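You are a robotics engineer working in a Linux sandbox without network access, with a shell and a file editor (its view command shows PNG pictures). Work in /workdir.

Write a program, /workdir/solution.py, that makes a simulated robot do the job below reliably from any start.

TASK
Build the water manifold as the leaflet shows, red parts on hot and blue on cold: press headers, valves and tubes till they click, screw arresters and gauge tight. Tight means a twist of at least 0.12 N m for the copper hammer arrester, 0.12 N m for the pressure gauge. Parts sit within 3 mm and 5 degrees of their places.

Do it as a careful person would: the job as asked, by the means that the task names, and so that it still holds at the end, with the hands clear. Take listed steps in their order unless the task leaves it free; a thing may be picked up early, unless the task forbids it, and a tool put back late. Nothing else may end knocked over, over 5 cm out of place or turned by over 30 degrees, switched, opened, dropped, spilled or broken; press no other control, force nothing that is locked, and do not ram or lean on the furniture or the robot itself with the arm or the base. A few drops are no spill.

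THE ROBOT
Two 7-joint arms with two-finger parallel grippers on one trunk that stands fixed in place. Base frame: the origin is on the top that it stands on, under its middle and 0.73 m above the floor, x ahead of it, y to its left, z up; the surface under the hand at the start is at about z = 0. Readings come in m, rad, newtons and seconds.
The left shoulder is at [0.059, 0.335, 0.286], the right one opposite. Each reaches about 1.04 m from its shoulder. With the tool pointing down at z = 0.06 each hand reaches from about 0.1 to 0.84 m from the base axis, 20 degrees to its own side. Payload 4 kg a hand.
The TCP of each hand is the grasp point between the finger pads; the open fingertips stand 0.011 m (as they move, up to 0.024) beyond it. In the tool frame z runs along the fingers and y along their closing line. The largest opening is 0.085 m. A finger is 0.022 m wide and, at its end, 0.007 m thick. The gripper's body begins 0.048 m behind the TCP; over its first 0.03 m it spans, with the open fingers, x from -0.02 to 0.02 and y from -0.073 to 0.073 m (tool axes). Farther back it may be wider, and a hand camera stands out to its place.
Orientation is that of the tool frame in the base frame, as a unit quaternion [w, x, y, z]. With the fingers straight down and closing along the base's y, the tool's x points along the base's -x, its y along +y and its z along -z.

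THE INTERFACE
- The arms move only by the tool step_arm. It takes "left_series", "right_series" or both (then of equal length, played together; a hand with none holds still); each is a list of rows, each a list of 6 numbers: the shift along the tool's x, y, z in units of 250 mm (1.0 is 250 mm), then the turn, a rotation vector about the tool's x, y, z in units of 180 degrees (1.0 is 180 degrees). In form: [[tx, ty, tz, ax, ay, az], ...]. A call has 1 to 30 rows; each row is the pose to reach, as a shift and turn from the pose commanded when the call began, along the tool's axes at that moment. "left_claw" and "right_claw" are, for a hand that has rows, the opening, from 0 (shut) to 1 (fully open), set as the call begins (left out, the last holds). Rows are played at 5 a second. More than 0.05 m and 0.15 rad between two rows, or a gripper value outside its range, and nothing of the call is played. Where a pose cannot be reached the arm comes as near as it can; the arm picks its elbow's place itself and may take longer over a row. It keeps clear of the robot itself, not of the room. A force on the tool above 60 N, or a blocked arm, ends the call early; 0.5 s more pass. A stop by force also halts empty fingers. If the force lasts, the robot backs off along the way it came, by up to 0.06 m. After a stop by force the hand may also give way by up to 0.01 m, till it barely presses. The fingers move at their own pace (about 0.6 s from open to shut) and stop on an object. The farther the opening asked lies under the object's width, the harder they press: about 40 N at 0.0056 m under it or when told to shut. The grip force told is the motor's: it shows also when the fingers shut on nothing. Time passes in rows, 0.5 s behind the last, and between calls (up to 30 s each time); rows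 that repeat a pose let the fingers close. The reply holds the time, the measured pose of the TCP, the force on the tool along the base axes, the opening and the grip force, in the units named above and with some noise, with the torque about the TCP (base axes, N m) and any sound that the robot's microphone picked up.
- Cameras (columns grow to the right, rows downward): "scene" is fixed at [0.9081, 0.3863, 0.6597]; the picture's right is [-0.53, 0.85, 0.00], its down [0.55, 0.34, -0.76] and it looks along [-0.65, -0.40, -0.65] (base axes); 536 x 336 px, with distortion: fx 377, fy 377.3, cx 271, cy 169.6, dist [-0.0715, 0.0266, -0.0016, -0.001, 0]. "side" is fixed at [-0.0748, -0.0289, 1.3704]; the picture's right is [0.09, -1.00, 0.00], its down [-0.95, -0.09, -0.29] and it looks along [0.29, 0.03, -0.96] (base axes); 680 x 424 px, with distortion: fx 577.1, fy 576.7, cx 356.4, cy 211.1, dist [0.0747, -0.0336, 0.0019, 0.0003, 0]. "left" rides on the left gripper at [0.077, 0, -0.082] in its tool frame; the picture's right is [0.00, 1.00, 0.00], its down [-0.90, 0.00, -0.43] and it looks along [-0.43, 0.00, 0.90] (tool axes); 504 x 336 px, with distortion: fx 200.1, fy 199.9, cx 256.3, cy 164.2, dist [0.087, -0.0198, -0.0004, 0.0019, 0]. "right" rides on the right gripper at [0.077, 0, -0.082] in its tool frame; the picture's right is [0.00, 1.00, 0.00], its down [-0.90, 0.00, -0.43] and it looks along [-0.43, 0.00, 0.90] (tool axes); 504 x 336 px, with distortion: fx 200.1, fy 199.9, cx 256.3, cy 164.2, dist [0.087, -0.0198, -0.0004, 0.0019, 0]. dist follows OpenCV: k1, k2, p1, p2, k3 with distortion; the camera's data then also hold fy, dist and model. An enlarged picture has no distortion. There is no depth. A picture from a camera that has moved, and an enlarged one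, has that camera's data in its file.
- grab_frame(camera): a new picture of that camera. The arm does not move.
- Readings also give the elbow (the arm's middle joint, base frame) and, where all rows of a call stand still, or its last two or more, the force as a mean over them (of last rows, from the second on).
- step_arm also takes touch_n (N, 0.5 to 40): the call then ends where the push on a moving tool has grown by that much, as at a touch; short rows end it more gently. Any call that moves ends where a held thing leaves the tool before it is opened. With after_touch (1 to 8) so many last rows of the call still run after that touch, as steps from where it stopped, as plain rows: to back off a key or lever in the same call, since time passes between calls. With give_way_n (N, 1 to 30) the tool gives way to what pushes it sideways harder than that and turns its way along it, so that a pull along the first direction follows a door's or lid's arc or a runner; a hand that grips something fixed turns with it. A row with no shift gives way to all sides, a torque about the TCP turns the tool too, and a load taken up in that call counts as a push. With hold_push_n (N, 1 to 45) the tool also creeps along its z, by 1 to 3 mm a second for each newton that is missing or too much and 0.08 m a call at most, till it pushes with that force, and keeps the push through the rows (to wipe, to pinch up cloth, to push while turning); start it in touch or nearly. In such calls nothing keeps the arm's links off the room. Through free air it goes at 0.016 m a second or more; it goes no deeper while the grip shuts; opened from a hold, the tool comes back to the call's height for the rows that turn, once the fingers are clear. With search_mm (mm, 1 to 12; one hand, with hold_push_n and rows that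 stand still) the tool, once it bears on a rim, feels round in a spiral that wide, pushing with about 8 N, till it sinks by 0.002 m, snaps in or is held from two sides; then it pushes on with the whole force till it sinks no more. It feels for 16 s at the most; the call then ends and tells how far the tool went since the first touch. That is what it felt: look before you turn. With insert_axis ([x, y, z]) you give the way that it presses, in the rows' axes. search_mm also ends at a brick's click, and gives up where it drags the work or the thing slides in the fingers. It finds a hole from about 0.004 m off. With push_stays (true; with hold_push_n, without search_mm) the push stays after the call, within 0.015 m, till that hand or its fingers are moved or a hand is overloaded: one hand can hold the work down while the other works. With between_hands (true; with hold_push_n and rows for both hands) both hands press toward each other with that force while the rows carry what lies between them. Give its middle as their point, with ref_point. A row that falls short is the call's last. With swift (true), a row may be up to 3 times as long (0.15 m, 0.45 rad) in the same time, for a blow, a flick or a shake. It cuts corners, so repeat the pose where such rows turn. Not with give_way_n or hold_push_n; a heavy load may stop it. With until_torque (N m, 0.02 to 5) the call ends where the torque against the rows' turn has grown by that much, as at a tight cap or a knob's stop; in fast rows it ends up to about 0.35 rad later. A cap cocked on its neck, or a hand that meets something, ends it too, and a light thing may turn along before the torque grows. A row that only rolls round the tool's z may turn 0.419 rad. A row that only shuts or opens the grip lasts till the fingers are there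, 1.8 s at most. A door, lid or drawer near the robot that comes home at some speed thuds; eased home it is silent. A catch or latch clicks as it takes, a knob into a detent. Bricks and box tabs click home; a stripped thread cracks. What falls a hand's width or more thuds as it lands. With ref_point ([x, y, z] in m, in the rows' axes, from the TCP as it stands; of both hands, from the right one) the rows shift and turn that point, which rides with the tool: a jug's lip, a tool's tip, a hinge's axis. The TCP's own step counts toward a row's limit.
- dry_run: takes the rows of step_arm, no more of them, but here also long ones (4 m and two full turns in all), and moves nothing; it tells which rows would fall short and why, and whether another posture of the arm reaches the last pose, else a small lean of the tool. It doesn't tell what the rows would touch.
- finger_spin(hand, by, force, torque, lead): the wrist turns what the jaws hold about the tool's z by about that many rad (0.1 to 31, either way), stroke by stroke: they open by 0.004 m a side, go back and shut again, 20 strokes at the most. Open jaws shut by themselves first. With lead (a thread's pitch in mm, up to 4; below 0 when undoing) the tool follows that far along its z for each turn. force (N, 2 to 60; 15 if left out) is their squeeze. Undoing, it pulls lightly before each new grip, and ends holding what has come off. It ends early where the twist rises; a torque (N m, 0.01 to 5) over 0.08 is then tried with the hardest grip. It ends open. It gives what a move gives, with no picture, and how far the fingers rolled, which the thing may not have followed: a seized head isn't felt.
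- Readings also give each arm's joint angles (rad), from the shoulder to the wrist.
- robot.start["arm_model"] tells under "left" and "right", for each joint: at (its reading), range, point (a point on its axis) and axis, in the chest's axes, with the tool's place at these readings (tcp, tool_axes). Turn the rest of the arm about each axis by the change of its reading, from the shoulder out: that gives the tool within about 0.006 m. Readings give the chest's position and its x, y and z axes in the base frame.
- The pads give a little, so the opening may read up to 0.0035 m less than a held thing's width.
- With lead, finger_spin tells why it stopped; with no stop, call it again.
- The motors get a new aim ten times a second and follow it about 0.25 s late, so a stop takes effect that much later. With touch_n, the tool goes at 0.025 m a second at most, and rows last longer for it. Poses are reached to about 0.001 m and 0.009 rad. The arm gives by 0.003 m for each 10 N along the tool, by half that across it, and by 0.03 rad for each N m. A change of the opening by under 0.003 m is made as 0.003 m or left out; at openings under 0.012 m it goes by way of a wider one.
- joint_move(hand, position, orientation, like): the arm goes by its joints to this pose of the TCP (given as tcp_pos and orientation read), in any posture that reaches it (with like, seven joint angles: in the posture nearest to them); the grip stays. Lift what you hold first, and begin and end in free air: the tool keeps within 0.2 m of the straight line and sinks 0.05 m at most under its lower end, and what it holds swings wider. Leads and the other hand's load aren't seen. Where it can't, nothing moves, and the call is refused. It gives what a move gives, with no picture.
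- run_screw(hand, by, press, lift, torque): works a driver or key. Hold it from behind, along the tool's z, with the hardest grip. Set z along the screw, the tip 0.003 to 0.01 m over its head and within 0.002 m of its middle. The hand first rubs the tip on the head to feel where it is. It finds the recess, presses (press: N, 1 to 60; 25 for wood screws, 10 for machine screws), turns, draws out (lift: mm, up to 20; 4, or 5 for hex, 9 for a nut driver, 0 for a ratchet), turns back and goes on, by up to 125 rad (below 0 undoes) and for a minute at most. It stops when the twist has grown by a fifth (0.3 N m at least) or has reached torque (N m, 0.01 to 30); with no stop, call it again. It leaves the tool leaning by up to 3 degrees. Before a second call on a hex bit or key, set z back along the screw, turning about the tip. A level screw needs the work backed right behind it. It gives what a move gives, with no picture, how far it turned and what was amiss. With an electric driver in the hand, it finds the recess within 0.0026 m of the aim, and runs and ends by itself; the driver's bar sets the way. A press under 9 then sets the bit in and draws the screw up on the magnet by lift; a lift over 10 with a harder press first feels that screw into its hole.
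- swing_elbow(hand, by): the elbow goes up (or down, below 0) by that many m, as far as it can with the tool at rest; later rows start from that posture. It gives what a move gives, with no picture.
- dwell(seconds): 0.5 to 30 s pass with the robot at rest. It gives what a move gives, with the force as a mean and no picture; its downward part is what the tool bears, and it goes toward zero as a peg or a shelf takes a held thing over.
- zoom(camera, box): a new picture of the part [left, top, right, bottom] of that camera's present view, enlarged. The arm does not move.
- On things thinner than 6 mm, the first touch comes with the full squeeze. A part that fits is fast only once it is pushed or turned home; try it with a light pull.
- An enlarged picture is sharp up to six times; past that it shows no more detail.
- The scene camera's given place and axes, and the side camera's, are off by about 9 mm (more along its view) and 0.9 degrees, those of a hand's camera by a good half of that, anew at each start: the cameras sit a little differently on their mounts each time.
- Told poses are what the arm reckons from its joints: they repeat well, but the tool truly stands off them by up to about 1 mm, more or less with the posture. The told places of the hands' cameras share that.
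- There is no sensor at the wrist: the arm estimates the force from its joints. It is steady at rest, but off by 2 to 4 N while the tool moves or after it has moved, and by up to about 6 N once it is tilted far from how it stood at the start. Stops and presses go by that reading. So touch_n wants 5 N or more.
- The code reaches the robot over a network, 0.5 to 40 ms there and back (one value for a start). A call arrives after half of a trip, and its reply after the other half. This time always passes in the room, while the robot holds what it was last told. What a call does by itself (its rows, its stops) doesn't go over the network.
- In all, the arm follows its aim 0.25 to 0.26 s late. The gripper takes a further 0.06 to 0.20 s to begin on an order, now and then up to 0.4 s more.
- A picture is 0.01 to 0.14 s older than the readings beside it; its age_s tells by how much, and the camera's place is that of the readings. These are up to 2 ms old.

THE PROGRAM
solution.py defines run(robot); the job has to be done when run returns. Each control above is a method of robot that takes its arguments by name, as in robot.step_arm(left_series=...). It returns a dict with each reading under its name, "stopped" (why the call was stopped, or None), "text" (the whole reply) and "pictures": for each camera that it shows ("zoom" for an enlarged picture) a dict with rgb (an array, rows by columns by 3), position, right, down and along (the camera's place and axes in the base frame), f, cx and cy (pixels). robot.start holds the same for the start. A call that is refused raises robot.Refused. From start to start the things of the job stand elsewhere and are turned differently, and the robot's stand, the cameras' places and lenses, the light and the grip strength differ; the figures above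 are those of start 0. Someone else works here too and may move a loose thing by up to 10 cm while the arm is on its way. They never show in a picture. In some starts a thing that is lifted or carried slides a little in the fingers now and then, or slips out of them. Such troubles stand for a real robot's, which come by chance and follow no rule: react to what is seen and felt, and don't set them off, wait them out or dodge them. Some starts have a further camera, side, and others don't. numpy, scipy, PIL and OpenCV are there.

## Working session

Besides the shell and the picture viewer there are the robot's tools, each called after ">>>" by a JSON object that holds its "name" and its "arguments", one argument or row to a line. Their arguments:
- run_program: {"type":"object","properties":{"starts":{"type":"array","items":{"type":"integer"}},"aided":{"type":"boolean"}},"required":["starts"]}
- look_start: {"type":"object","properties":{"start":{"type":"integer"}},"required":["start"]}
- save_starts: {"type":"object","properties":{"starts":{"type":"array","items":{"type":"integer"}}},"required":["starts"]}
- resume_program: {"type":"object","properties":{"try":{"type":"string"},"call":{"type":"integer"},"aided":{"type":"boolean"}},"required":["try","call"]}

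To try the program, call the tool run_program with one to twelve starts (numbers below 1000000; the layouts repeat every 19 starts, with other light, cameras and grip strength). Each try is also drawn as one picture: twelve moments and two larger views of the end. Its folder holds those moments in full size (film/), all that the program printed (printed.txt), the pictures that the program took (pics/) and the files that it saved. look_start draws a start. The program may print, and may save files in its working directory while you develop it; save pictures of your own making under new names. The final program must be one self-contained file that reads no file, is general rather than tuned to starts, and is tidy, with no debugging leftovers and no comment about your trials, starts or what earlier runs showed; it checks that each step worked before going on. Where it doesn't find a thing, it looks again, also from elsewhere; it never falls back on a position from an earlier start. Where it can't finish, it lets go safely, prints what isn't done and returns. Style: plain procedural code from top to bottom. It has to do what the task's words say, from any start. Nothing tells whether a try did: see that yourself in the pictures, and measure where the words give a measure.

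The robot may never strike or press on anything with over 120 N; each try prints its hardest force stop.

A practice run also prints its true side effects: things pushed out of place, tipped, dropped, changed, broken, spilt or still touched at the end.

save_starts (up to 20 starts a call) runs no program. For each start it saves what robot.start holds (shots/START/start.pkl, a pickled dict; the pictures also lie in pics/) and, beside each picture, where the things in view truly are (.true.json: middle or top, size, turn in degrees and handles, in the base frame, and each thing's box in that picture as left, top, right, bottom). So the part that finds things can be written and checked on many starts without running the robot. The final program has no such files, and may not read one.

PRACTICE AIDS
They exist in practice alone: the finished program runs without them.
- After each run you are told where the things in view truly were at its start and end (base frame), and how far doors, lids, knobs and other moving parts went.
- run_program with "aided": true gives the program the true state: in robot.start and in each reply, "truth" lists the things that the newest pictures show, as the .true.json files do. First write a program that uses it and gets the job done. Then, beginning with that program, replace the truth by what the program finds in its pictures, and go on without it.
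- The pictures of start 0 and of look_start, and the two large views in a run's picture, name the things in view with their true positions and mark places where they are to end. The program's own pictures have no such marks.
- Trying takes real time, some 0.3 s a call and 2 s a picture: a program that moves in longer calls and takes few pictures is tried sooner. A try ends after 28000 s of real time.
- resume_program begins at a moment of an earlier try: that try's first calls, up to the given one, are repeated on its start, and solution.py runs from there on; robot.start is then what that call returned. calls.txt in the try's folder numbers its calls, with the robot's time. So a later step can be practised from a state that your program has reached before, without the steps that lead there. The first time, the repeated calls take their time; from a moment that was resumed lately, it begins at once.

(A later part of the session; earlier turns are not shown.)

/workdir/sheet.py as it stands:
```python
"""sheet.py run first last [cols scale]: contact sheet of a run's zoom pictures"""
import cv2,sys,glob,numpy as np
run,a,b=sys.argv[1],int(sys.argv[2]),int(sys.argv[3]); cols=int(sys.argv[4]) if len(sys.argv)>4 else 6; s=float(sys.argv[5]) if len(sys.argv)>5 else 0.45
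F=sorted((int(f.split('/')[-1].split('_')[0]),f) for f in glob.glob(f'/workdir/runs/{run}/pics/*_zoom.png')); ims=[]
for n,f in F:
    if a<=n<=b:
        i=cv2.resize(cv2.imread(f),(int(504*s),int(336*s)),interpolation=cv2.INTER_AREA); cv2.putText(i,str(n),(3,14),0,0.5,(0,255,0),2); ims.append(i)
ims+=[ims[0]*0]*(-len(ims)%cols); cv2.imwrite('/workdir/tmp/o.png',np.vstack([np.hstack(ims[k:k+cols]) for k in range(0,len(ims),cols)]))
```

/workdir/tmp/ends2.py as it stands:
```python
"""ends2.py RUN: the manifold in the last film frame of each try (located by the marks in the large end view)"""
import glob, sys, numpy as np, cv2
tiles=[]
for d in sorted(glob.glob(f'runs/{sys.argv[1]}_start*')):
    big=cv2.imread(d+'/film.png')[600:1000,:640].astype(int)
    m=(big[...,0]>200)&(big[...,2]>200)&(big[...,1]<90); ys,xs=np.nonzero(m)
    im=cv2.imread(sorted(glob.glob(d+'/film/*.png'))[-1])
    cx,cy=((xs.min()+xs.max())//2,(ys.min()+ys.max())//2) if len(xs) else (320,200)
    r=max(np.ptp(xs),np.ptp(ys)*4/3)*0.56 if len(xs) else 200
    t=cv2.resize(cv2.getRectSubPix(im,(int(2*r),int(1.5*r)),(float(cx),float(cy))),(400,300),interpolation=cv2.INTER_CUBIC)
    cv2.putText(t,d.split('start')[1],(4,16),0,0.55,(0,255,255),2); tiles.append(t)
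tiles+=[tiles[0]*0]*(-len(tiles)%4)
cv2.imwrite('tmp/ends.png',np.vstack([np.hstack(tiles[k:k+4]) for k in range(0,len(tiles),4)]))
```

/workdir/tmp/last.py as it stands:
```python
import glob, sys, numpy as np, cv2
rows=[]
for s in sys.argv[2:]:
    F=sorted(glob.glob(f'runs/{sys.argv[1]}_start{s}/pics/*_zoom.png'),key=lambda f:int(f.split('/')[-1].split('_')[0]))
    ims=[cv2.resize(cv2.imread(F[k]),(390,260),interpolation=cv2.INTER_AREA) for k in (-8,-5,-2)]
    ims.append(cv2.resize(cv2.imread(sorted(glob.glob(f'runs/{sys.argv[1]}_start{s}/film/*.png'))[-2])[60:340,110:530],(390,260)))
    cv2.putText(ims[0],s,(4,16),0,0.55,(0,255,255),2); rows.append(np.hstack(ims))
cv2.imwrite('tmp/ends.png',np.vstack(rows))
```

View /workdir/tmp/o.png

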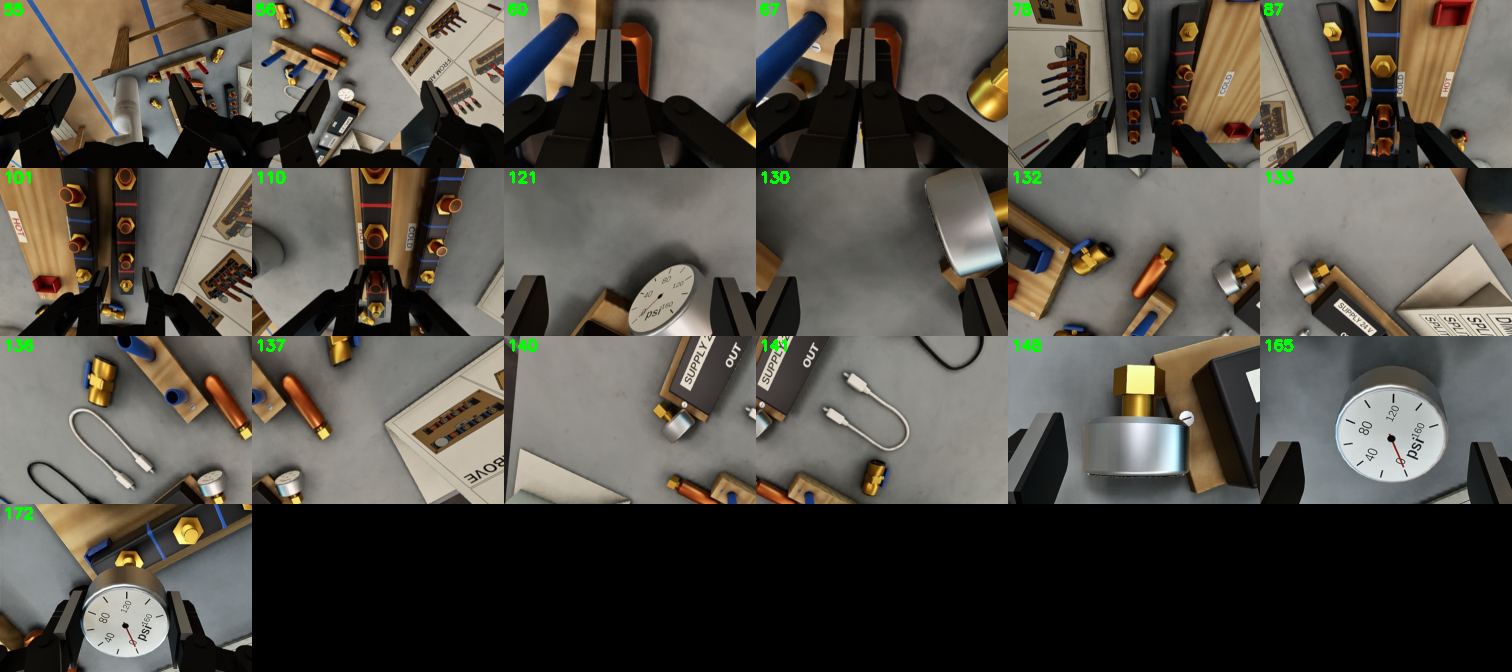

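>>> {"name": "run_program", "arguments": {
  "starts": [7017,7018,7019,7021,7025,7027,7028,7039,7041,7043,7045,7048]
}}

```text
start 7017: the program ran to its end; ended at 1452 s after 553 calls; force stops 0; side effects: none; picture: runs/039_start7017/film.png
truly, at the start (base frame, m): hot water header middle [0.408, 0.037, 0.026], turned -89.0 degrees; cold water header middle [0.456, 0.093, 0.026], turned -90.0 degrees; copper hammer arrester middle [0.266, 0.317, 0.014], turned 156.0 degrees; copper hammer arrester middle [0.475, -0.268, 0.014], turned 147.0 degrees; pressure gauge middle [0.296, -0.103, 0.024], turned -159.0 degrees; blue handled valve middle [0.462, -0.136, 0.011], turned -176.0 degrees; blue handled valve middle [0.311, -0.183, 0.011], turned 76.0 degrees; blue handled valve middle [0.171, -0.057, 0.011], turned 155.0 degrees; red handled valve middle [0.049, 0.195, 0.011], turned 177.0 degrees; red handled valve middle [0.371, 0.306, 0.011], turned 28.0 degrees; red handled valve middle [0.151, 0.266, 0.011], turned 15.0 degrees; red tube middle [0.24, 0.392, 0.051], turned -90.0 degrees; red tube middle [0.3, 0.392, 0.051], turned -90.0 degrees; red tube middle [0.36, 0.392, 0.051], turned -90.0 degrees; blue tube middle [0.24, -0.238, 0.051], turned -90.0 degrees; blue tube middle [0.3, -0.238, 0.051], turned -90.0 degrees
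truly, at the end (base frame, m): hot water header middle [0.242, 0.077, 0.044], turned -90.0 degrees; cold water header middle [0.328, 0.077, 0.044], turned -90.0 degrees; copper hammer arrester middle [0.328, 0.022, 0.102], turned -176.0 degrees; copper hammer arrester middle [0.242, -0.006, 0.102], turned 124.0 degrees; pressure gauge middle [0.328, -0.033, 0.076], turned -155.0 degrees; blue handled valve middle [0.322, 0.077, 0.082], turned -90.0 degrees; blue handled valve middle [0.322, 0.187, 0.082], turned -90.0 degrees; blue handled valve middle [0.322, 0.132, 0.082], turned -91.0 degrees; red handled valve middle [0.236, 0.104, 0.082], turned -90.0 degrees; red handled valve middle [0.235, 0.159, 0.082], turned -89.0 degrees; red handled valve middle [0.236, 0.049, 0.082], turned -90.0 degrees; red tube middle [0.242, 0.049, 0.139], turned -60.0 degrees; red tube middle [0.242, 0.104, 0.139], turned 158.0 degrees; red tube middle [0.242, 0.159, 0.139], turned -180.0 degrees; blue tube middle [0.328, 0.187, 0.139], turned -89.0 degrees; blue tube middle [0.328, 0.077, 0.139], turned -119.0 degrees
The manifold is built.

start 7018: the program ran to its end; ended at 1702 s after 627 calls; force stops 0; side effects: none; picture: runs/039_start7018/film.png
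truly, at the start (base frame, m): hot water header middle [0.404, 0.083, 0.026], turned -95.0 degrees; cold water header middle [0.473, -0.007, 0.026], turned -90.0 degrees; copper hammer arrester middle [0.115, 0.195, 0.014], turned 132.0 degrees; copper hammer arrester middle [0.445, -0.326, 0.014], turned 29.0 degrees; pressure gauge middle [0.386, -0.197, 0.024], turned -111.0 degrees; blue handled valve middle [0.116, -0.063, 0.011], turned 110.0 degrees; blue handled valve middle [0.277, -0.177, 0.011], turned 113.0 degrees; blue handled valve middle [0.131, -0.232, 0.011], turned -66.0 degrees; red handled valve middle [0.55, 0.313, 0.011], turned -115.0 degrees; red handled valve middle [0.243, 0.244, 0.011], turned -14.0 degrees; red handled valve middle [0.442, 0.34, 0.011], turned -167.0 degrees; red tube middle [0.24, 0.342, 0.051], turned -90.0 degrees; red tube middle [0.3, 0.342, 0.051], turned -90.0 degrees; red tube middle [0.36, 0.342, 0.051], turned -90.0 degrees; blue tube middle [0.24, -0.288, 0.051], turned -90.0 degrees; blue tube middle [0.3, -0.288, 0.051], turned -90.0 degrees
truly, at the end (base frame, m): hot water header middle [0.242, 0.027, 0.044], turned -90.0 degrees; cold water header middle [0.328, 0.027, 0.044], turned -90.0 degrees; copper hammer arrester middle [0.328, -0.028, 0.102], turned -27.0 degrees; copper hammer arrester middle [0.242, -0.056, 0.102], turned -180.0 degrees; pressure gauge middle [0.328, -0.083, 0.076], turned -120.0 degrees; blue handled valve middle [0.322, 0.082, 0.082], turned -90.0 degrees; blue handled valve middle [0.322, 0.027, 0.082], turned -90.0 degrees; blue handled valve middle [0.322, 0.137, 0.082], turned -89.0 degrees; red handled valve middle [0.236, 0.109, 0.082], turned -89.0 degrees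; red handled valve middle [0.236, 0.0, 0.082], turned -91.0 degrees; red handled valve middle [0.236, 0.055, 0.082], turned -90.0 degrees; red tube middle [0.242, -0.001, 0.139], turned -107.0 degrees; red tube middle [0.242, 0.054, 0.139], turned -180.0 degrees; red tube middle [0.242, 0.109, 0.139], turned -120.0 degrees; blue tube middle [0.328, 0.137, 0.139], turned -30.0 degrees; blue tube middle [0.328, 0.027, 0.139], turned -60.0 degrees
Trying again: the left arm was stopped on its way: stopped (left hand): the held thing left the tool; the commanded pose is now the measured one
Trying again: the blue valve slipped in the fingers
The manifold is built.

start 7019: the program ran to its end; ended at 1588 s after 591 calls; force stops 0; side effects: none; picture: runs/039_start7019/film.png
truly, at the start (base frame, m): hot water header middle [0.405, 0.062, 0.026], turned -91.0 degrees; cold water header middle [0.455, 0.038, 0.026], turned -90.0 degrees; copper hammer arrester middle [0.52, 0.338, 0.014], turned -3.0 degrees; copper hammer arrester middle [0.434, -0.178, 0.014], turned -80.0 degrees; pressure gauge middle [0.566, -0.282, 0.024], turned 154.0 degrees; blue handled valve middle [0.473, -0.34, 0.011], turned -38.0 degrees; blue handled valve middle [0.232, -0.343, 0.011], turned 52.0 degrees; blue handled valve middle [0.141, -0.177, 0.011], turned 14.0 degrees; red handled valve middle [0.161, 0.166, 0.011], turned 29.0 degrees; red handled valve middle [0.361, 0.286, 0.011], turned -71.0 degrees; red handled valve middle [0.183, 0.002, 0.011], turned -3.0 degrees; red tube middle [0.24, 0.342, 0.051], turned -90.0 degrees; red tube middle [0.3, 0.342, 0.051], turned -90.0 degrees; red tube middle [0.36, 0.342, 0.051], turned -90.0 degrees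; blue tube middle [0.24, -0.288, 0.051], turned -90.0 degrees; blue tube middle [0.3, -0.288, 0.051], turned -90.0 degrees
truly, at the end (base frame, m): hot water header middle [0.242, 0.027, 0.044], turned -90.0 degrees; cold water header middle [0.328, 0.027, 0.044], turned -90.0 degrees; copper hammer arrester middle [0.242, -0.055, 0.102], turned 3.0 degrees; copper hammer arrester middle [0.328, -0.028, 0.102], turned 0.0 degrees; pressure gauge middle [0.328, -0.083, 0.076], turned -151.0 degrees; blue handled valve middle [0.322, 0.137, 0.082], turned -90.0 degrees; blue handled valve middle [0.322, 0.082, 0.082], turned -90.0 degrees; blue handled valve middle [0.322, 0.027, 0.082], turned -90.0 degrees; red handled valve middle [0.236, 0.055, 0.082], turned -90.0 degrees; red handled valve middle [0.236, 0.11, 0.082], turned -90.0 degrees; red handled valve middle [0.236, 0.0, 0.082], turned -90.0 degrees; red tube middle [0.242, 0.0, 0.139], turned -90.0 degrees; red tube middle [0.242, 0.055, 0.139], turned -180.0 degrees; red tube middle [0.242, 0.11, 0.139], turned -121.0 degrees; blue tube middle [0.328, 0.137, 0.139], turned -121.0 degrees; blue tube middle [0.328, 0.082, 0.139], turned -90.0 degrees
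The manifold is built.

start 7021: the program ran to its end; ended at 1716 s after 696 calls; force stops 0; side effects: none; picture: runs/039_start7021/film.png
truly, at the start (base frame, m): hot water header middle [0.396, 0.007, 0.026], turned -84.0 degrees; cold water header middle [0.461, 0.029, 0.026], turned -92.0 degrees; copper hammer arrester middle [0.177, 0.22, 0.014], turned -19.0 degrees; copper hammer arrester middle [0.07, -0.216, 0.014], turned 44.0 degrees; pressure gauge middle [0.224, -0.37, 0.024], turned -146.0 degrees; blue handled valve middle [0.545, -0.311, 0.011], turned 135.0 degrees; blue handled valve middle [0.342, -0.175, 0.011], turned -110.0 degrees; blue handled valve middle [0.162, -0.097, 0.011], turned 139.0 degrees; red handled valve middle [0.183, 0.34, 0.011], turned 46.0 degrees; red handled valve middle [0.404, 0.239, 0.011], turned 122.0 degrees; red handled valve middle [0.514, 0.33, 0.011], turned -111.0 degrees; red tube middle [0.24, 0.342, 0.051], turned -90.0 degrees; red tube middle [0.3, 0.342, 0.051], turned -90.0 degrees; red tube middle [0.36, 0.342, 0.051], turned -90.0 degrees; blue tube middle [0.24, -0.288, 0.051], turned -90.0 degrees; blue tube middle [0.3, -0.288, 0.051], turned -90.0 degrees
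truly, at the end (base frame, m): hot water header middle [0.242, 0.027, 0.044], turned -90.0 degrees; cold water header middle [0.328, 0.027, 0.044], turned -90.0 degrees; copper hammer arrester middle [0.328, -0.028, 0.102], turned -142.0 degrees; copper hammer arrester middle [0.242, -0.055, 0.102], turned 163.0 degrees; pressure gauge middle [0.328, -0.083, 0.076], turned -163.0 degrees; blue handled valve middle [0.322, 0.137, 0.082], turned -90.0 degrees; blue handled valve middle [0.322, 0.027, 0.082], turned -90.0 degrees; blue handled valve middle [0.322, 0.082, 0.082], turned -89.0 degrees; red handled valve middle [0.236, 0.055, 0.082], turned -90.0 degrees; red handled valve middle [0.236, -0.001, 0.082], turned -90.0 degrees; red handled valve middle [0.236, 0.109, 0.082], turned -89.0 degrees; red tube middle [0.242, 0.0, 0.139], turned -150.0 degrees; red tube middle [0.242, 0.055, 0.139], turned -180.0 degrees; red tube middle [0.242, 0.11, 0.139], turned -121.0 degrees; blue tube middle [0.328, 0.137, 0.139], turned -90.0 degrees; blue tube middle [0.328, 0.082, 0.139], turned -120.0 degrees
Trying again: the blue header slipped in the fingers
Trying again: the right arm was stopped on its way: stopped (right hand): the held thing left the tool; the commanded pose is now the measured one
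The manifold is built.

start 7025: the program ran to its end; ended at 1627 s after 616 calls; force stops 0; side effects: none; picture: runs/039_start7025/film.png
truly, at the start (base frame, m): hot water header middle [0.385, 0.011, 0.026], turned -90.0 degrees; cold water header middle [0.47, 0.075, 0.026], turned -88.0 degrees; copper hammer arrester middle [0.48, 0.298, 0.014], turned -154.0 degrees; copper hammer arrester middle [0.441, -0.141, 0.014], turned 98.0 degrees; pressure gauge middle [0.611, -0.278, 0.024], turned 17.0 degrees; blue handled valve middle [0.112, -0.144, 0.011], turned -10.0 degrees; blue handled valve middle [0.314, -0.369, 0.011], turned -156.0 degrees; blue handled valve middle [0.237, -0.189, 0.011], turned -17.0 degrees; red handled valve middle [0.162, 0.157, 0.011], turned 122.0 degrees; red handled valve middle [0.267, 0.229, 0.011], turned -155.0 degrees; red handled valve middle [0.161, 0.291, 0.011], turned -165.0 degrees; red tube middle [0.24, 0.342, 0.051], turned -90.0 degrees; red tube middle [0.3, 0.342, 0.051], turned -90.0 degrees; red tube middle [0.36, 0.342, 0.051], turned -90.0 degrees; blue tube middle [0.24, -0.288, 0.051], turned -90.0 degrees; blue tube middle [0.3, -0.288, 0.051], turned -90.0 degrees
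truly, at the end (base frame, m): hot water header middle [0.242, 0.027, 0.044], turned -90.0 degrees; cold water header middle [0.328, 0.027, 0.044], turned -90.0 degrees; copper hammer arrester middle [0.242, -0.056, 0.102], turned -119.0 degrees; copper hammer arrester middle [0.328, -0.028, 0.102], turned 122.0 degrees; pressure gauge middle [0.328, -0.083, 0.076], turned 45.0 degrees; blue handled valve middle [0.322, 0.082, 0.082], turned -89.0 degrees; blue handled valve middle [0.322, 0.137, 0.082], turned -89.0 degrees; blue handled valve middle [0.322, 0.027, 0.082], turned -90.0 degrees; red handled valve middle [0.236, -0.001, 0.082], turned -89.0 degrees; red handled valve middle [0.236, 0.055, 0.082], turned -91.0 degrees; red handled valve middle [0.236, 0.109, 0.082], turned -90.0 degrees; red tube middle [0.242, -0.001, 0.139], turned -90.0 degrees; red tube middle [0.242, 0.054, 0.139], turned -180.0 degrees; red tube middle [0.242, 0.109, 0.139], turned -150.0 degrees; blue tube middle [0.328, 0.137, 0.139], turned 0.0 degrees; blue tube middle [0.328, 0.027, 0.139], turned -29.0 degrees
The manifold is built.

start 7027: the program ran to its end; ended at 1589 s after 641 calls; force stops 0; side effects: none; picture: runs/039_start7027/film.png
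truly, at the start (base frame, m): hot water header middle [0.409, 0.083, 0.026], turned -94.0 degrees; cold water header middle [0.484, 0.106, 0.026], turned -93.0 degrees; copper hammer arrester middle [0.482, 0.335, 0.014], turned 80.0 degrees; copper hammer arrester middle [0.526, -0.168, 0.014], turned 89.0 degrees; pressure gauge middle [0.41, -0.255, 0.024], turned 55.0 degrees; blue handled valve middle [0.182, -0.203, 0.011], turned 6.0 degrees; blue handled valve middle [0.205, -0.302, 0.011], turned -171.0 degrees; blue handled valve middle [0.4, -0.12, 0.011], turned -36.0 degrees; red handled valve middle [0.406, 0.387, 0.011], turned -73.0 degrees; red handled valve middle [0.164, 0.272, 0.011], turned -145.0 degrees; red handled valve middle [0.394, 0.255, 0.011], turned -159.0 degrees; red tube middle [0.24, 0.442, 0.051], turned -90.0 degrees; red tube middle [0.3, 0.442, 0.051], turned -90.0 degrees; red tube middle [0.36, 0.442, 0.051], turned -90.0 degrees; blue tube middle [0.24, -0.188, 0.051], turned -90.0 degrees; blue tube middle [0.3, -0.188, 0.051], turned -90.0 degrees
truly, at the end (base frame, m): hot water header middle [0.242, 0.127, 0.044], turned -90.0 degrees; cold water header middle [0.328, 0.127, 0.044], turned -90.0 degrees; copper hammer arrester middle [0.328, 0.072, 0.102], turned 30.0 degrees; copper hammer arrester middle [0.242, 0.044, 0.102], turned 122.0 degrees; pressure gauge middle [0.328, 0.017, 0.076], turned 19.0 degrees; blue handled valve middle [0.322, 0.182, 0.082], turned -90.0 degrees; blue handled valve middle [0.322, 0.237, 0.082], turned -89.0 degrees; blue handled valve middle [0.322, 0.127, 0.082], turned -91.0 degrees; red handled valve middle [0.236, 0.209, 0.082], turned -90.0 degrees; red handled valve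 middle [0.236, 0.099, 0.082], turned -89.0 degrees; red handled valve middle [0.236, 0.154, 0.082], turned -90.0 degrees; red tube middle [0.242, 0.099, 0.139], turned -89.0 degrees; red tube middle [0.242, 0.154, 0.139], turned -120.0 degrees; red tube middle [0.242, 0.209, 0.139], turned -179.0 degrees; blue tube middle [0.328, 0.237, 0.139], turned -60.0 degrees; blue tube middle [0.328, 0.127, 0.139], turned -90.0 degrees
Trying again: the left arm was stopped on its way: stopped (left hand): the held thing left the tool; the commanded pose is now the measured one
Trying again: the blue valve slipped in the fingers
The manifold is built.

start 7028: the program ran to its end; ended at 1558 s after 585 calls; force stops 0; side effects: none; picture: runs/039_start7028/film.png
truly, at the start (base frame, m): hot water header middle [0.409, 0.049, 0.026], turned -89.0 degrees; cold water header middle [0.469, 0.099, 0.026], turned -94.0 degrees; copper hammer arrester middle [0.538, 0.319, 0.014], turned 10.0 degrees; copper hammer arrester middle [0.133, -0.186, 0.014], turned 47.0 degrees; pressure gauge middle [0.397, -0.351, 0.024], turned -14.0 degrees; blue handled valve middle [0.436, -0.259, 0.011], turned 161.0 degrees; blue handled valve middle [0.256, -0.226, 0.011], turned 7.0 degrees; blue handled valve middle [0.325, -0.165, 0.011], turned 139.0 degrees; red handled valve middle [0.23, 0.24, 0.011], turned 32.0 degrees; red handled valve middle [0.007, 0.159, 0.011], turned 129.0 degrees; red handled valve middle [0.183, 0.147, 0.011], turned 7.0 degrees; red tube middle [0.24, 0.342, 0.051], turned -90.0 degrees; red tube middle [0.3, 0.342, 0.051], turned -90.0 degrees; red tube middle [0.36, 0.342, 0.051], turned -90.0 degrees; blue tube middle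 [0.24, -0.288, 0.051], turned -90.0 degrees; blue tube middle [0.3, -0.288, 0.051], turned -90.0 degrees
truly, at the end (base frame, m): hot water header middle [0.242, 0.027, 0.044], turned -90.0 degrees; cold water header middle [0.328, 0.027, 0.044], turned -90.0 degrees; copper hammer arrester middle [0.242, -0.056, 0.102], turned 2.0 degrees; copper hammer arrester middle [0.328, -0.028, 0.102], turned -82.0 degrees; pressure gauge middle [0.328, -0.083, 0.076], turned 75.0 degrees; blue handled valve middle [0.322, 0.137, 0.082], turned -90.0 degrees; blue handled valve middle [0.322, 0.082, 0.082], turned -90.0 degrees; blue handled valve middle [0.322, 0.027, 0.082], turned -91.0 degrees; red handled valve middle [0.236, 0.055, 0.082], turned -91.0 degrees; red handled valve middle [0.236, 0.109, 0.082], turned -89.0 degrees; red handled valve middle [0.236, 0.0, 0.082], turned -91.0 degrees; red tube middle [0.242, -0.001, 0.139], turned -91.0 degrees; red tube middle [0.242, 0.054, 0.139], turned -180.0 degrees; red tube middle [0.242, 0.109, 0.139], turned -120.0 degrees; blue tube middle [0.328, 0.137, 0.139], turned -31.0 degrees; blue tube middle [0.328, 0.027, 0.139], turned -90.0 degrees
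The manifold is built.

start 7039: the program ran to its end; ended at 1629 s after 618 calls; force stops 0; side effects: none; picture: runs/039_start7039/film.png
truly, at the start (base frame, m): hot water header middle [0.39, 0.024, 0.026], turned -85.0 degrees; cold water header middle [0.471, 0.027, 0.026], turned -90.0 degrees; copper hammer arrester middle [0.322, 0.242, 0.014], turned 151.0 degrees; copper hammer arrester middle [0.352, -0.248, 0.014], turned 2.0 degrees; pressure gauge middle [0.444, -0.32, 0.024], turned 58.0 degrees; blue handled valve middle [0.27, -0.37, 0.011], turned -155.0 degrees; blue handled valve middle [0.374, -0.162, 0.013], turned 70.0 degrees; blue handled valve middle [0.214, -0.199, 0.011], turned 32.0 degrees; red handled valve middle [0.179, 0.324, 0.011], turned 70.0 degrees; red handled valve middle [0.141, 0.182, 0.011], turned -156.0 degrees; red handled valve middle [0.446, 0.335, 0.011], turned -32.0 degrees; red tube middle [0.24, 0.342, 0.051], turned -90.0 degrees; red tube middle [0.3, 0.342, 0.051], turned -90.0 degrees; red tube middle [0.36, 0.342, 0.051], turned -90.0 degrees; blue tube middle [0.24, -0.288, 0.051], turned -90.0 degrees; blue tube middle [0.3, -0.288, 0.051], turned -90.0 degrees
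truly, at the end (base frame, m): hot water header middle [0.242, 0.027, 0.044], turned -90.0 degrees; cold water header middle [0.328, 0.027, 0.044], turned -90.0 degrees; copper hammer arrester middle [0.242, -0.056, 0.102], turned 122.0 degrees; copper hammer arrester middle [0.328, -0.028, 0.102], turned 143.0 degrees; pressure gauge middle [0.328, -0.083, 0.076], turned 100.0 degrees; blue handled valve middle [0.322, 0.137, 0.082], turned -90.0 degrees; blue handled valve middle [0.322, 0.027, 0.082], turned -90.0 degrees; blue handled valve middle [0.322, 0.082, 0.082], turned -89.0 degrees; red handled valve middle [0.236, 0.054, 0.082], turned -90.0 degrees; red handled valve middle [0.236, -0.001, 0.082], turned -89.0 degrees; red handled valve middle [0.236, 0.109, 0.082], turned -89.0 degrees; red tube middle [0.242, -0.001, 0.139], turned -79.0 degrees; red tube middle [0.242, 0.054, 0.139], turned -180.0 degrees; red tube middle [0.242, 0.109, 0.139], turned -150.0 degrees; blue tube middle [0.328, 0.137, 0.139], turned -1.0 degrees; blue tube middle [0.328, 0.082, 0.139], turned -121.0 degrees
The manifold is built.

start 7041: the program ran to its end; ended at 1554 s after 645 calls; force stops 0; side effects: none; picture: runs/039_start7041/film.png
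truly, at the start (base frame, m): hot water header middle [0.401, 0.01, 0.015], turned 87.0 degrees; cold water header middle [0.476, 0.01, 0.026], turned -92.0 degrees; copper hammer arrester middle [0.479, 0.262, 0.014], turned 16.0 degrees; copper hammer arrester middle [0.36, -0.36, 0.014], turned -28.0 degrees; pressure gauge middle [0.442, -0.282, 0.024], turned 23.0 degrees; blue handled valve middle [0.564, -0.254, 0.011], turned -161.0 degrees; blue handled valve middle [0.167, 0.014, 0.011], turned -147.0 degrees; blue handled valve middle [0.464, -0.19, 0.011], turned 79.0 degrees; red handled valve middle [0.18, 0.142, 0.011], turned -16.0 degrees; red handled valve middle [0.357, 0.221, 0.011], turned -41.0 degrees; red handled valve middle [0.205, 0.258, 0.011], turned -153.0 degrees; red tube middle [0.24, 0.342, 0.051], turned -90.0 degrees; red tube middle [0.3, 0.342, 0.051], turned -90.0 degrees; red tube middle [0.36, 0.342, 0.051], turned -90.0 degrees; blue tube middle [0.24, -0.288, 0.051], turned -90.0 degrees; blue tube middle [0.3, -0.288, 0.051], turned -90.0 degrees
truly, at the end (base frame, m): hot water header middle [0.242, 0.027, 0.044], turned -90.0 degrees; cold water header middle [0.328, 0.027, 0.044], turned -90.0 degrees; copper hammer arrester middle [0.328, -0.028, 0.102], turned -86.0 degrees; copper hammer arrester middle [0.242, -0.056, 0.102], turned 2.0 degrees; pressure gauge middle [0.328, -0.083, 0.076], turned 50.0 degrees; blue handled valve middle [0.322, 0.137, 0.082], turned -90.0 degrees; blue handled valve middle [0.322, 0.027, 0.082], turned -90.0 degrees; blue handled valve middle [0.322, 0.082, 0.082], turned -90.0 degrees; red handled valve middle [0.236, -0.001, 0.082], turned -90.0 degrees; red handled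 valve middle [0.236, 0.11, 0.082], turned -91.0 degrees; red handled valve middle [0.236, 0.055, 0.082], turned -90.0 degrees; red tube middle [0.242, -0.001, 0.139], turned -90.0 degrees; red tube middle [0.242, 0.054, 0.139], turned 180.0 degrees; red tube middle [0.242, 0.109, 0.139], turned -146.0 degrees; blue tube middle [0.328, 0.137, 0.139], turned -29.0 degrees; blue tube middle [0.328, 0.027, 0.139], turned -120.0 degrees
Trying again: the left arm was stopped on its way: stopped (left hand): the held thing left the tool; the commanded pose is now the measured one
The manifold is built.

start 7043: the program ran to its end; ended at 1767 s after 682 calls; force stops 0; side effects: none; picture: runs/039_start7043/film.png
truly, at the start (base frame, m): hot water header middle [0.394, 0.057, 0.015], turned 86.0 degrees; cold water header middle [0.471, 0.227, 0.026], turned -90.0 degrees; copper hammer arrester middle [0.402, 0.385, 0.014], turned 88.0 degrees; copper hammer arrester middle [0.183, 0.12, 0.014], turned -80.0 degrees; pressure gauge middle [0.464, -0.155, 0.024], turned 11.0 degrees; blue handled valve middle [0.303, -0.004, 0.011], turned -66.0 degrees; blue handled valve middle [0.172, -0.152, 0.011], turned -52.0 degrees; blue handled valve middle [0.354, -0.161, 0.011], turned 7.0 degrees; red handled valve middle [0.167, 0.32, 0.011], turned -19.0 degrees; red handled valve middle [0.457, 0.422, 0.011], turned 168.0 degrees; red handled valve middle [0.1, 0.505, 0.011], turned 18.0 degrees; red tube middle [0.24, 0.542, 0.051], turned -90.0 degrees; red tube middle [0.3, 0.542, 0.051], turned -90.0 degrees; red tube middle [0.36, 0.542, 0.051], turned -90.0 degrees; blue tube middle [0.24, -0.088, 0.051], turned -90.0 degrees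; blue tube middle [0.3, -0.088, 0.051], turned -90.0 degrees
truly, at the end (base frame, m): hot water header middle [0.242, 0.227, 0.044], turned -90.0 degrees; cold water header middle [0.328, 0.227, 0.044], turned -90.0 degrees; copper hammer arrester middle [0.242, 0.145, 0.102], turned -115.0 degrees; copper hammer arrester middle [0.328, 0.172, 0.102], turned -35.0 degrees; pressure gauge middle [0.328, 0.117, 0.076], turned 37.0 degrees; blue handled valve middle [0.322, 0.227, 0.082], turned -90.0 degrees; blue handled valve middle [0.322, 0.337, 0.082], turned -89.0 degrees; blue handled valve middle [0.322, 0.282, 0.082], turned -91.0 degrees; red handled valve middle [0.236, 0.2, 0.082], turned -90.0 degrees; red handled valve middle [0.236, 0.255, 0.082], turned -91.0 degrees; red handled valve middle [0.236, 0.31, 0.082], turned -90.0 degrees; red tube middle [0.242, 0.2, 0.139], turned -149.0 degrees; red tube middle [0.242, 0.255, 0.139], turned -89.0 degrees; red tube middle [0.242, 0.31, 0.139], turned -149.0 degrees; blue tube middle [0.328, 0.337, 0.139], turned -60.0 degrees; blue tube middle [0.328, 0.227, 0.139], turned -120.0 degrees
Trying again: the gauge slipped in the fingers
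Trying again: the left arm was stopped on its way: stopped (left hand): the held thing left the tool; the commanded pose is now the measured one
The manifold is built.

start 7045: the program ran to its end; ended at 1963 s after 724 calls; force stops 0; side effects: none; picture: runs/039_start7045/film.png
truly, at the start (base frame, m): hot water header middle [0.407, 0.577, 0.015], turned -88.0 degrees; cold water header middle [0.487, 0.407, 0.026], turned -88.0 degrees; copper hammer arrester middle [0.477, 0.676, 0.014], turned -105.0 degrees; copper hammer arrester middle [0.347, 0.234, 0.014], turned -170.0 degrees; pressure gauge middle [0.1, 0.111, 0.024], turned 56.0 degrees; blue handled valve middle [0.143, 0.32, 0.011], turned 165.0 degrees; blue handled valve middle [0.096, 0.221, 0.011], turned -110.0 degrees; blue handled valve middle [0.464, 0.12, 0.011], turned -141.0 degrees; red handled valve middle [0.126, 0.479, 0.011], turned 20.0 degrees; red handled valve middle [0.172, 0.585, 0.011], turned 72.0 degrees; red handled valve middle [0.097, 0.691, 0.011], turned 25.0 degrees; red tube middle [0.24, 0.742, 0.051], turned -90.0 degrees; red tube middle [0.3, 0.742, 0.051], turned -90.0 degrees; red tube middle [0.36, 0.742, 0.051], turned -90.0 degrees; blue tube middle [0.24, 0.112, 0.051], turned -90.0 degrees; blue tube middle [0.3, 0.112, 0.051], turned -90.0 degrees
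truly, at the end (base frame, m): hot water header middle [0.242, 0.427, 0.044], turned -90.0 degrees; cold water header middle [0.328, 0.427, 0.044], turned -90.0 degrees; copper hammer arrester middle [0.242, 0.344, 0.102], turned -30.0 degrees; copper hammer arrester middle [0.328, 0.372, 0.102], turned -149.0 degrees; pressure gauge middle [0.328, 0.317, 0.076], turned 34.0 degrees; blue handled valve middle [0.322, 0.427, 0.082], turned -90.0 degrees; blue handled valve middle [0.322, 0.482, 0.082], turned -89.0 degrees; blue handled valve middle [0.321, 0.537, 0.082], turned -91.0 degrees; red handled valve middle [0.236, 0.51, 0.082], turned -90.0 degrees; red handled valve middle [0.236, 0.399, 0.082], turned -90.0 degrees; red handled valve middle [0.236, 0.455, 0.082], turned -91.0 degrees; red tube middle [0.242, 0.509, 0.139], turned -46.0 degrees; red tube middle [0.242, 0.399, 0.139], turned -90.0 degrees; red tube middle [0.242, 0.454, 0.139], turned -61.0 degrees; blue tube middle [0.328, 0.537, 0.139], turned -30.0 degrees; blue tube middle [0.328, 0.427, 0.139], turned -30.0 degrees
Trying again: the left arm was stopped on its way: stopped (left hand): the held thing left the tool; the commanded pose is now the measured one
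Trying again: the red valve sits turned in the fingers
Trying again: the left arm was stopped on its way: stopped (left hand): the held thing left the tool; the commanded pose is now the measured one
Trying again: the spot for the red tube was not free
Trying again: the spot for the red tube was not free
The manifold is built.

start 7048: the program ran to its end; ended at 2226 s after 920 calls; force stops 0; side effects: none; picture: runs/039_start7048/film.png
truly, at the start (base frame, m): hot water header middle [0.383, 0.43, 0.026], turned -90.0 degrees; cold water header middle [0.467, 0.426, 0.026], turned -94.0 degrees; copper hammer arrester middle [0.077, 0.62, 0.014], turned -78.0 degrees; copper hammer arrester middle [0.3, 0.178, 0.014], turned 175.0 degrees; pressure gauge middle [0.485, 0.087, 0.024], turned -130.0 degrees; blue handled valve middle [0.182, 0.318, 0.011], turned -13.0 degrees; blue handled valve middle [0.234, 0.048, 0.011], turned -179.0 degrees; blue handled valve middle [0.43, 0.227, 0.011], turned -78.0 degrees; red handled valve middle [0.117, 0.504, 0.011], turned 21.0 degrees; red handled valve middle [0.181, 0.389, 0.011], turned -11.0 degrees; red handled valve middle [0.389, 0.612, 0.011], turned 152.0 degrees; red tube middle [0.24, 0.742, 0.051], turned -90.0 degrees; red tube middle [0.3, 0.742, 0.051], turned -90.0 degrees; red tube middle [0.36, 0.742, 0.051], turned -90.0 degrees; blue tube middle [0.24, 0.112, 0.051], turned -90.0 degrees; blue tube middle [0.3, 0.112, 0.051], turned -90.0 degrees
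truly, at the end (base frame, m): hot water header middle [0.242, 0.427, 0.044], turned -90.0 degrees; cold water header middle [0.328, 0.427, 0.044], turned -90.0 degrees; copper hammer arrester middle [0.242, 0.344, 0.102], turned 7.0 degrees; copper hammer arrester middle [0.328, 0.372, 0.102], turned 92.0 degrees; pressure gauge middle [0.328, 0.317, 0.076], turned -75.0 degrees; blue handled valve middle [0.322, 0.427, 0.082], turned -89.0 degrees; blue handled valve middle [0.322, 0.537, 0.082], turned -91.0 degrees; blue handled valve middle [0.322, 0.482, 0.082], turned -90.0 degrees; red handled valve middle [0.236, 0.509, 0.082], turned -90.0 degrees; red handled valve middle [0.236, 0.454, 0.082], turned -90.0 degrees; red handled valve middle [0.236, 0.399, 0.082], turned -90.0 degrees; red tube middle [0.242, 0.399, 0.139], turned -180.0 degrees; red tube middle [0.242, 0.454, 0.139], turned -180.0 degrees; red tube middle [0.242, 0.509, 0.139], turned -60.0 degrees; blue tube middle [0.328, 0.537, 0.139], turned -28.0 degrees; blue tube middle [0.328, 0.427, 0.139], turned 30.0 degrees
Trying again: the left arm was stopped on its way: stopped (left hand): the held thing left the tool; the commanded pose is now the measured one
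Trying again: the right arm was stopped on its way: stopped (right hand): the held thing left the tool; the commanded pose is now the measured one
Trying again: no clear way for the right arm
Trying again: no clear way for the right arm
Trying again: no clear way for the right arm
Trying again: the right arm was stopped on its way: stopped (right hand): the held thing left the tool; the commanded pose is now the measured one
Trying again: the left arm was stopped on its way: stopped (left hand): the held thing left the tool; the commanded pose is now the measured one
Trying again: the left arm was stopped on its way: stopped (left hand): the held thing left the tool; the commanded pose is now the measured one
The manifold is built.
```

```bash
cd /workdir; cmp solution.py old/final_e.py && echo "solution.py is final_e"
python tmp/ends2.py 039; grep -H "measure gauge" runs/02[3-9]*/log.txt | awk '{print $7,$6,$1,$8,$9,$10}' | sort -n | awk 'NR<=16{print} END{print NR}'
```

```text
solution.py is final_e
0.224 0.040 runs/025_start5016/log.txt: (-1.9 5.5 0.0
0.239 0.013 runs/023_start14/log.txt: (-0.6 0.2 0.0
0.451 0.675 runs/029_start5088/log.txt: (2.3 -0.3 -0.0
0.516 0.813 runs/029_start5069/log.txt: (0.3 -2.5 0.0
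0.524 0.579 runs/023_start1/log.txt: (0.9 0.1 0.0
0.531 0.772 runs/025_start5022/log.txt: (-1.5 -0.6 -0.0
0.537 0.829 runs/023_start14/log.txt: (2.8 -2.3 3.3
0.540 0.795 runs/025_start5012/log.txt: (4.5 -1.0 0.0
0.548 0.787 runs/026_start5012/log.txt: (0.8 0.1 0.0
0.552 0.692 runs/025_start5013/log.txt: (-0.0 -0.2 0.0
0.552 0.802 runs/025_start5018/log.txt: (1.6 -0.7 -0.0
0.568 0.761 runs/026_start5050/log.txt: (1.2 1.6 0.0
0.568 0.818 runs/025_start5003/log.txt: (-2.0 0.2 -0.0
0.579 0.829 runs/026_start5017/log.txt: (1.7 1.4 0.0
0.579 0.837 runs/026_start5023/log.txt: (-1.0 0.0 -0.0
0.581 0.820 runs/025_start5015/log.txt: (0.0 -0.6 -0.0
60
```

View /workdir/tmp/ends.png

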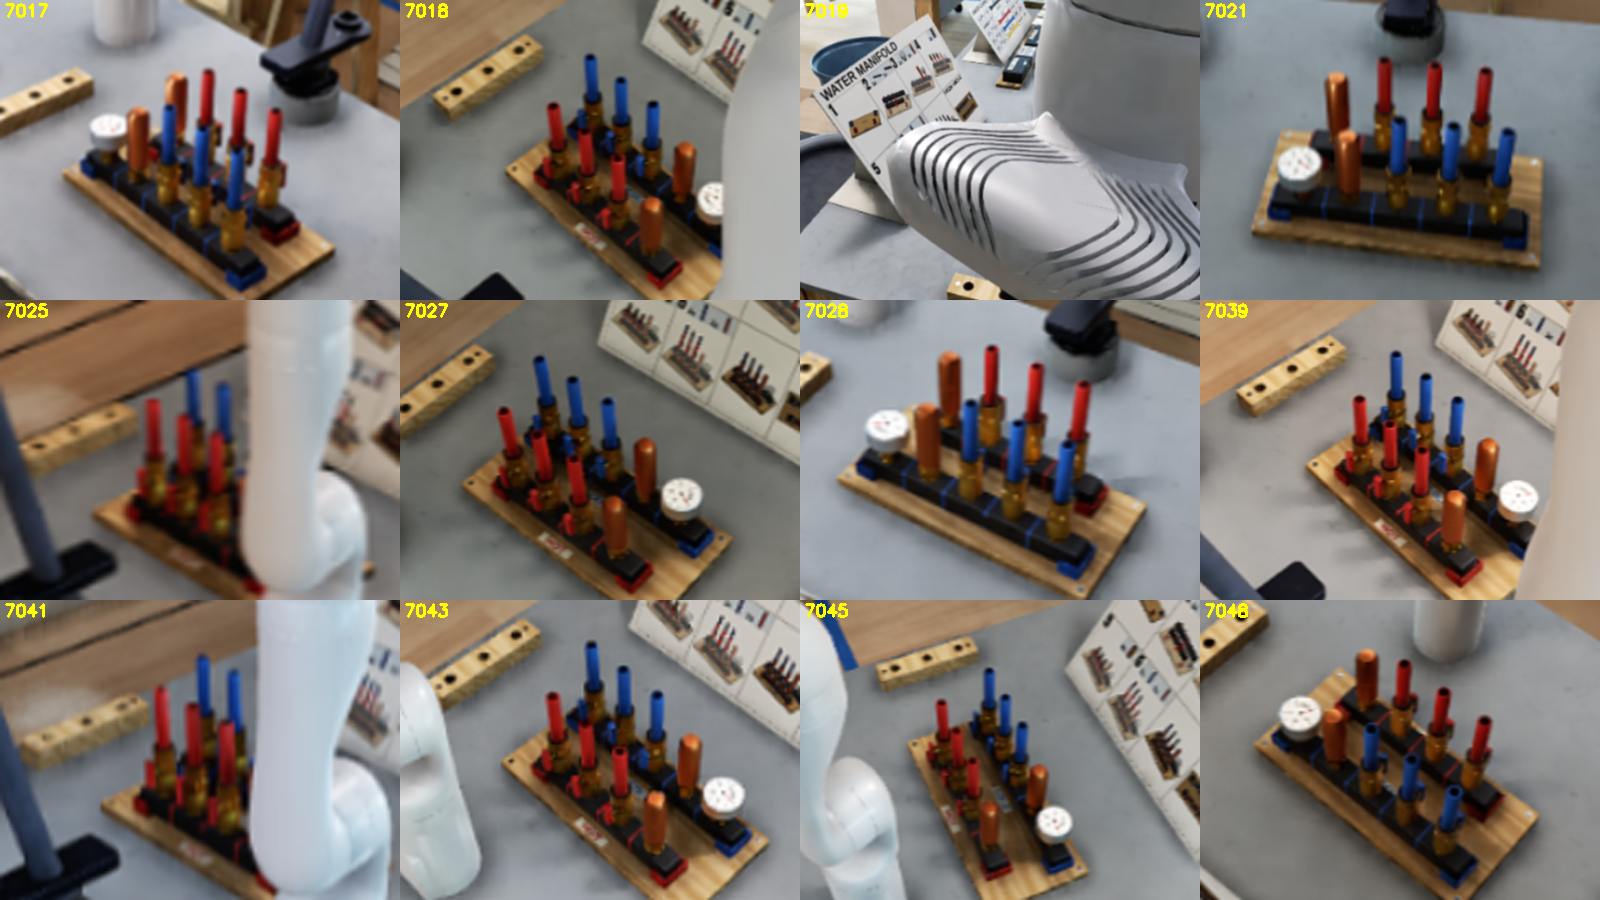

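```bash
cd /workdir; python tmp/last.py 039 7019; ls runs/039_start7045/pics | grep zoom.png | sort -n | tail -36 | cut -d_ -f1 | tr '\n' ' '; N=$(ls runs/039_start7045/pics | grep zoom.png | sort -n | tail -30 | head -1 | cut -d_ -f1); python sheet.py 039_start7045 $N 9999 6 0.5; echo; tail -95 runs/039_start7045/calls.txt | awk '{printf "%s:%s:%s  ", $1,$2,substr($4,1,4)}'
```

```text
539 554 563 575 584 586 594 604 606 616 626 628 638 648 649 651 652 654 655 657 658 660 661 663 664 667 674 676 687 695 697 707 724 757 765 767 
622:1776.0:zoom  623:1776.9:step  624:1776.9:zoom  625:1777.7:step  626:1779.4:step  627:1781.3:step  628:1782.1:step  629:1783.6:step  630:1785.3:step  631:1786.6:step  632:1795.4:join  633:1796.3:step  634:1796.3:zoom  635:1797.1:step  636:1800.1:step  637:1801.2:step  638:1802.3:step  639:1807.2:join  640:1808.8:join  641:1811.5:join  642:1811.5:zoom  643:1812.4:step  644:1812.5:zoom  645:1813.3:step  646:1815.0:step  647:1816.9:step  648:1817.6:step  649:1819.0:step  650:1820.7:step  651:1823.6:step  652:1824.6:step  653:1830.1:join  654:1830.1:zoom  655:1830.8:step  656:1832.7:step  657:1833.6:step  658:1834.7:step  659:1841.3:join  660:1842.3:step  661:1843.2:step  662:1844.0:step  663:1845.0:dwel  664:1853.2:join  665:1855.6:step  666:1856.6:step  667:1857.5:step  668:1858.6:step  669:1859.9:step  670:1864.8:join  671:1864.8:zoom  672:1865.6:step  673:1867.4:step  674:1868.5:step  675:1869.6:step  676:1874.4:join  677:1878.2:join  678:1880.6:join  679:1881.9:step  680:1882.9:step  681:1883.7:step  682:1884.7:dwel  683:1888.8:step  684:1891.6:step  685:1894.4:step  686:1897.1:step  687:1905.3:join  688:1911.7:join  689:1916.9:join  690:1917.9:step  691:1920.6:step  692:1921.7:step  693:1923.0:step  694:1924.7:step  695:1925.9:step  696:1926.7:step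  697:1932.0:join  698:1933.1:step  699:1933.1:zoom  700:1933.9:step  701:1936.9:step  702:1938.0:step  703:1939.1:step  704:1943.4:join  705:1948.1:join  706:1950.8:join  707:1950.8:zoom  708:1951.7:step  709:1951.7:zoom  710:1952.5:step  711:1954.2:step  712:1956.1:step  713:1956.8:step  714:1958.2:step  715:1959.9:step  716:1962.7:join  
```

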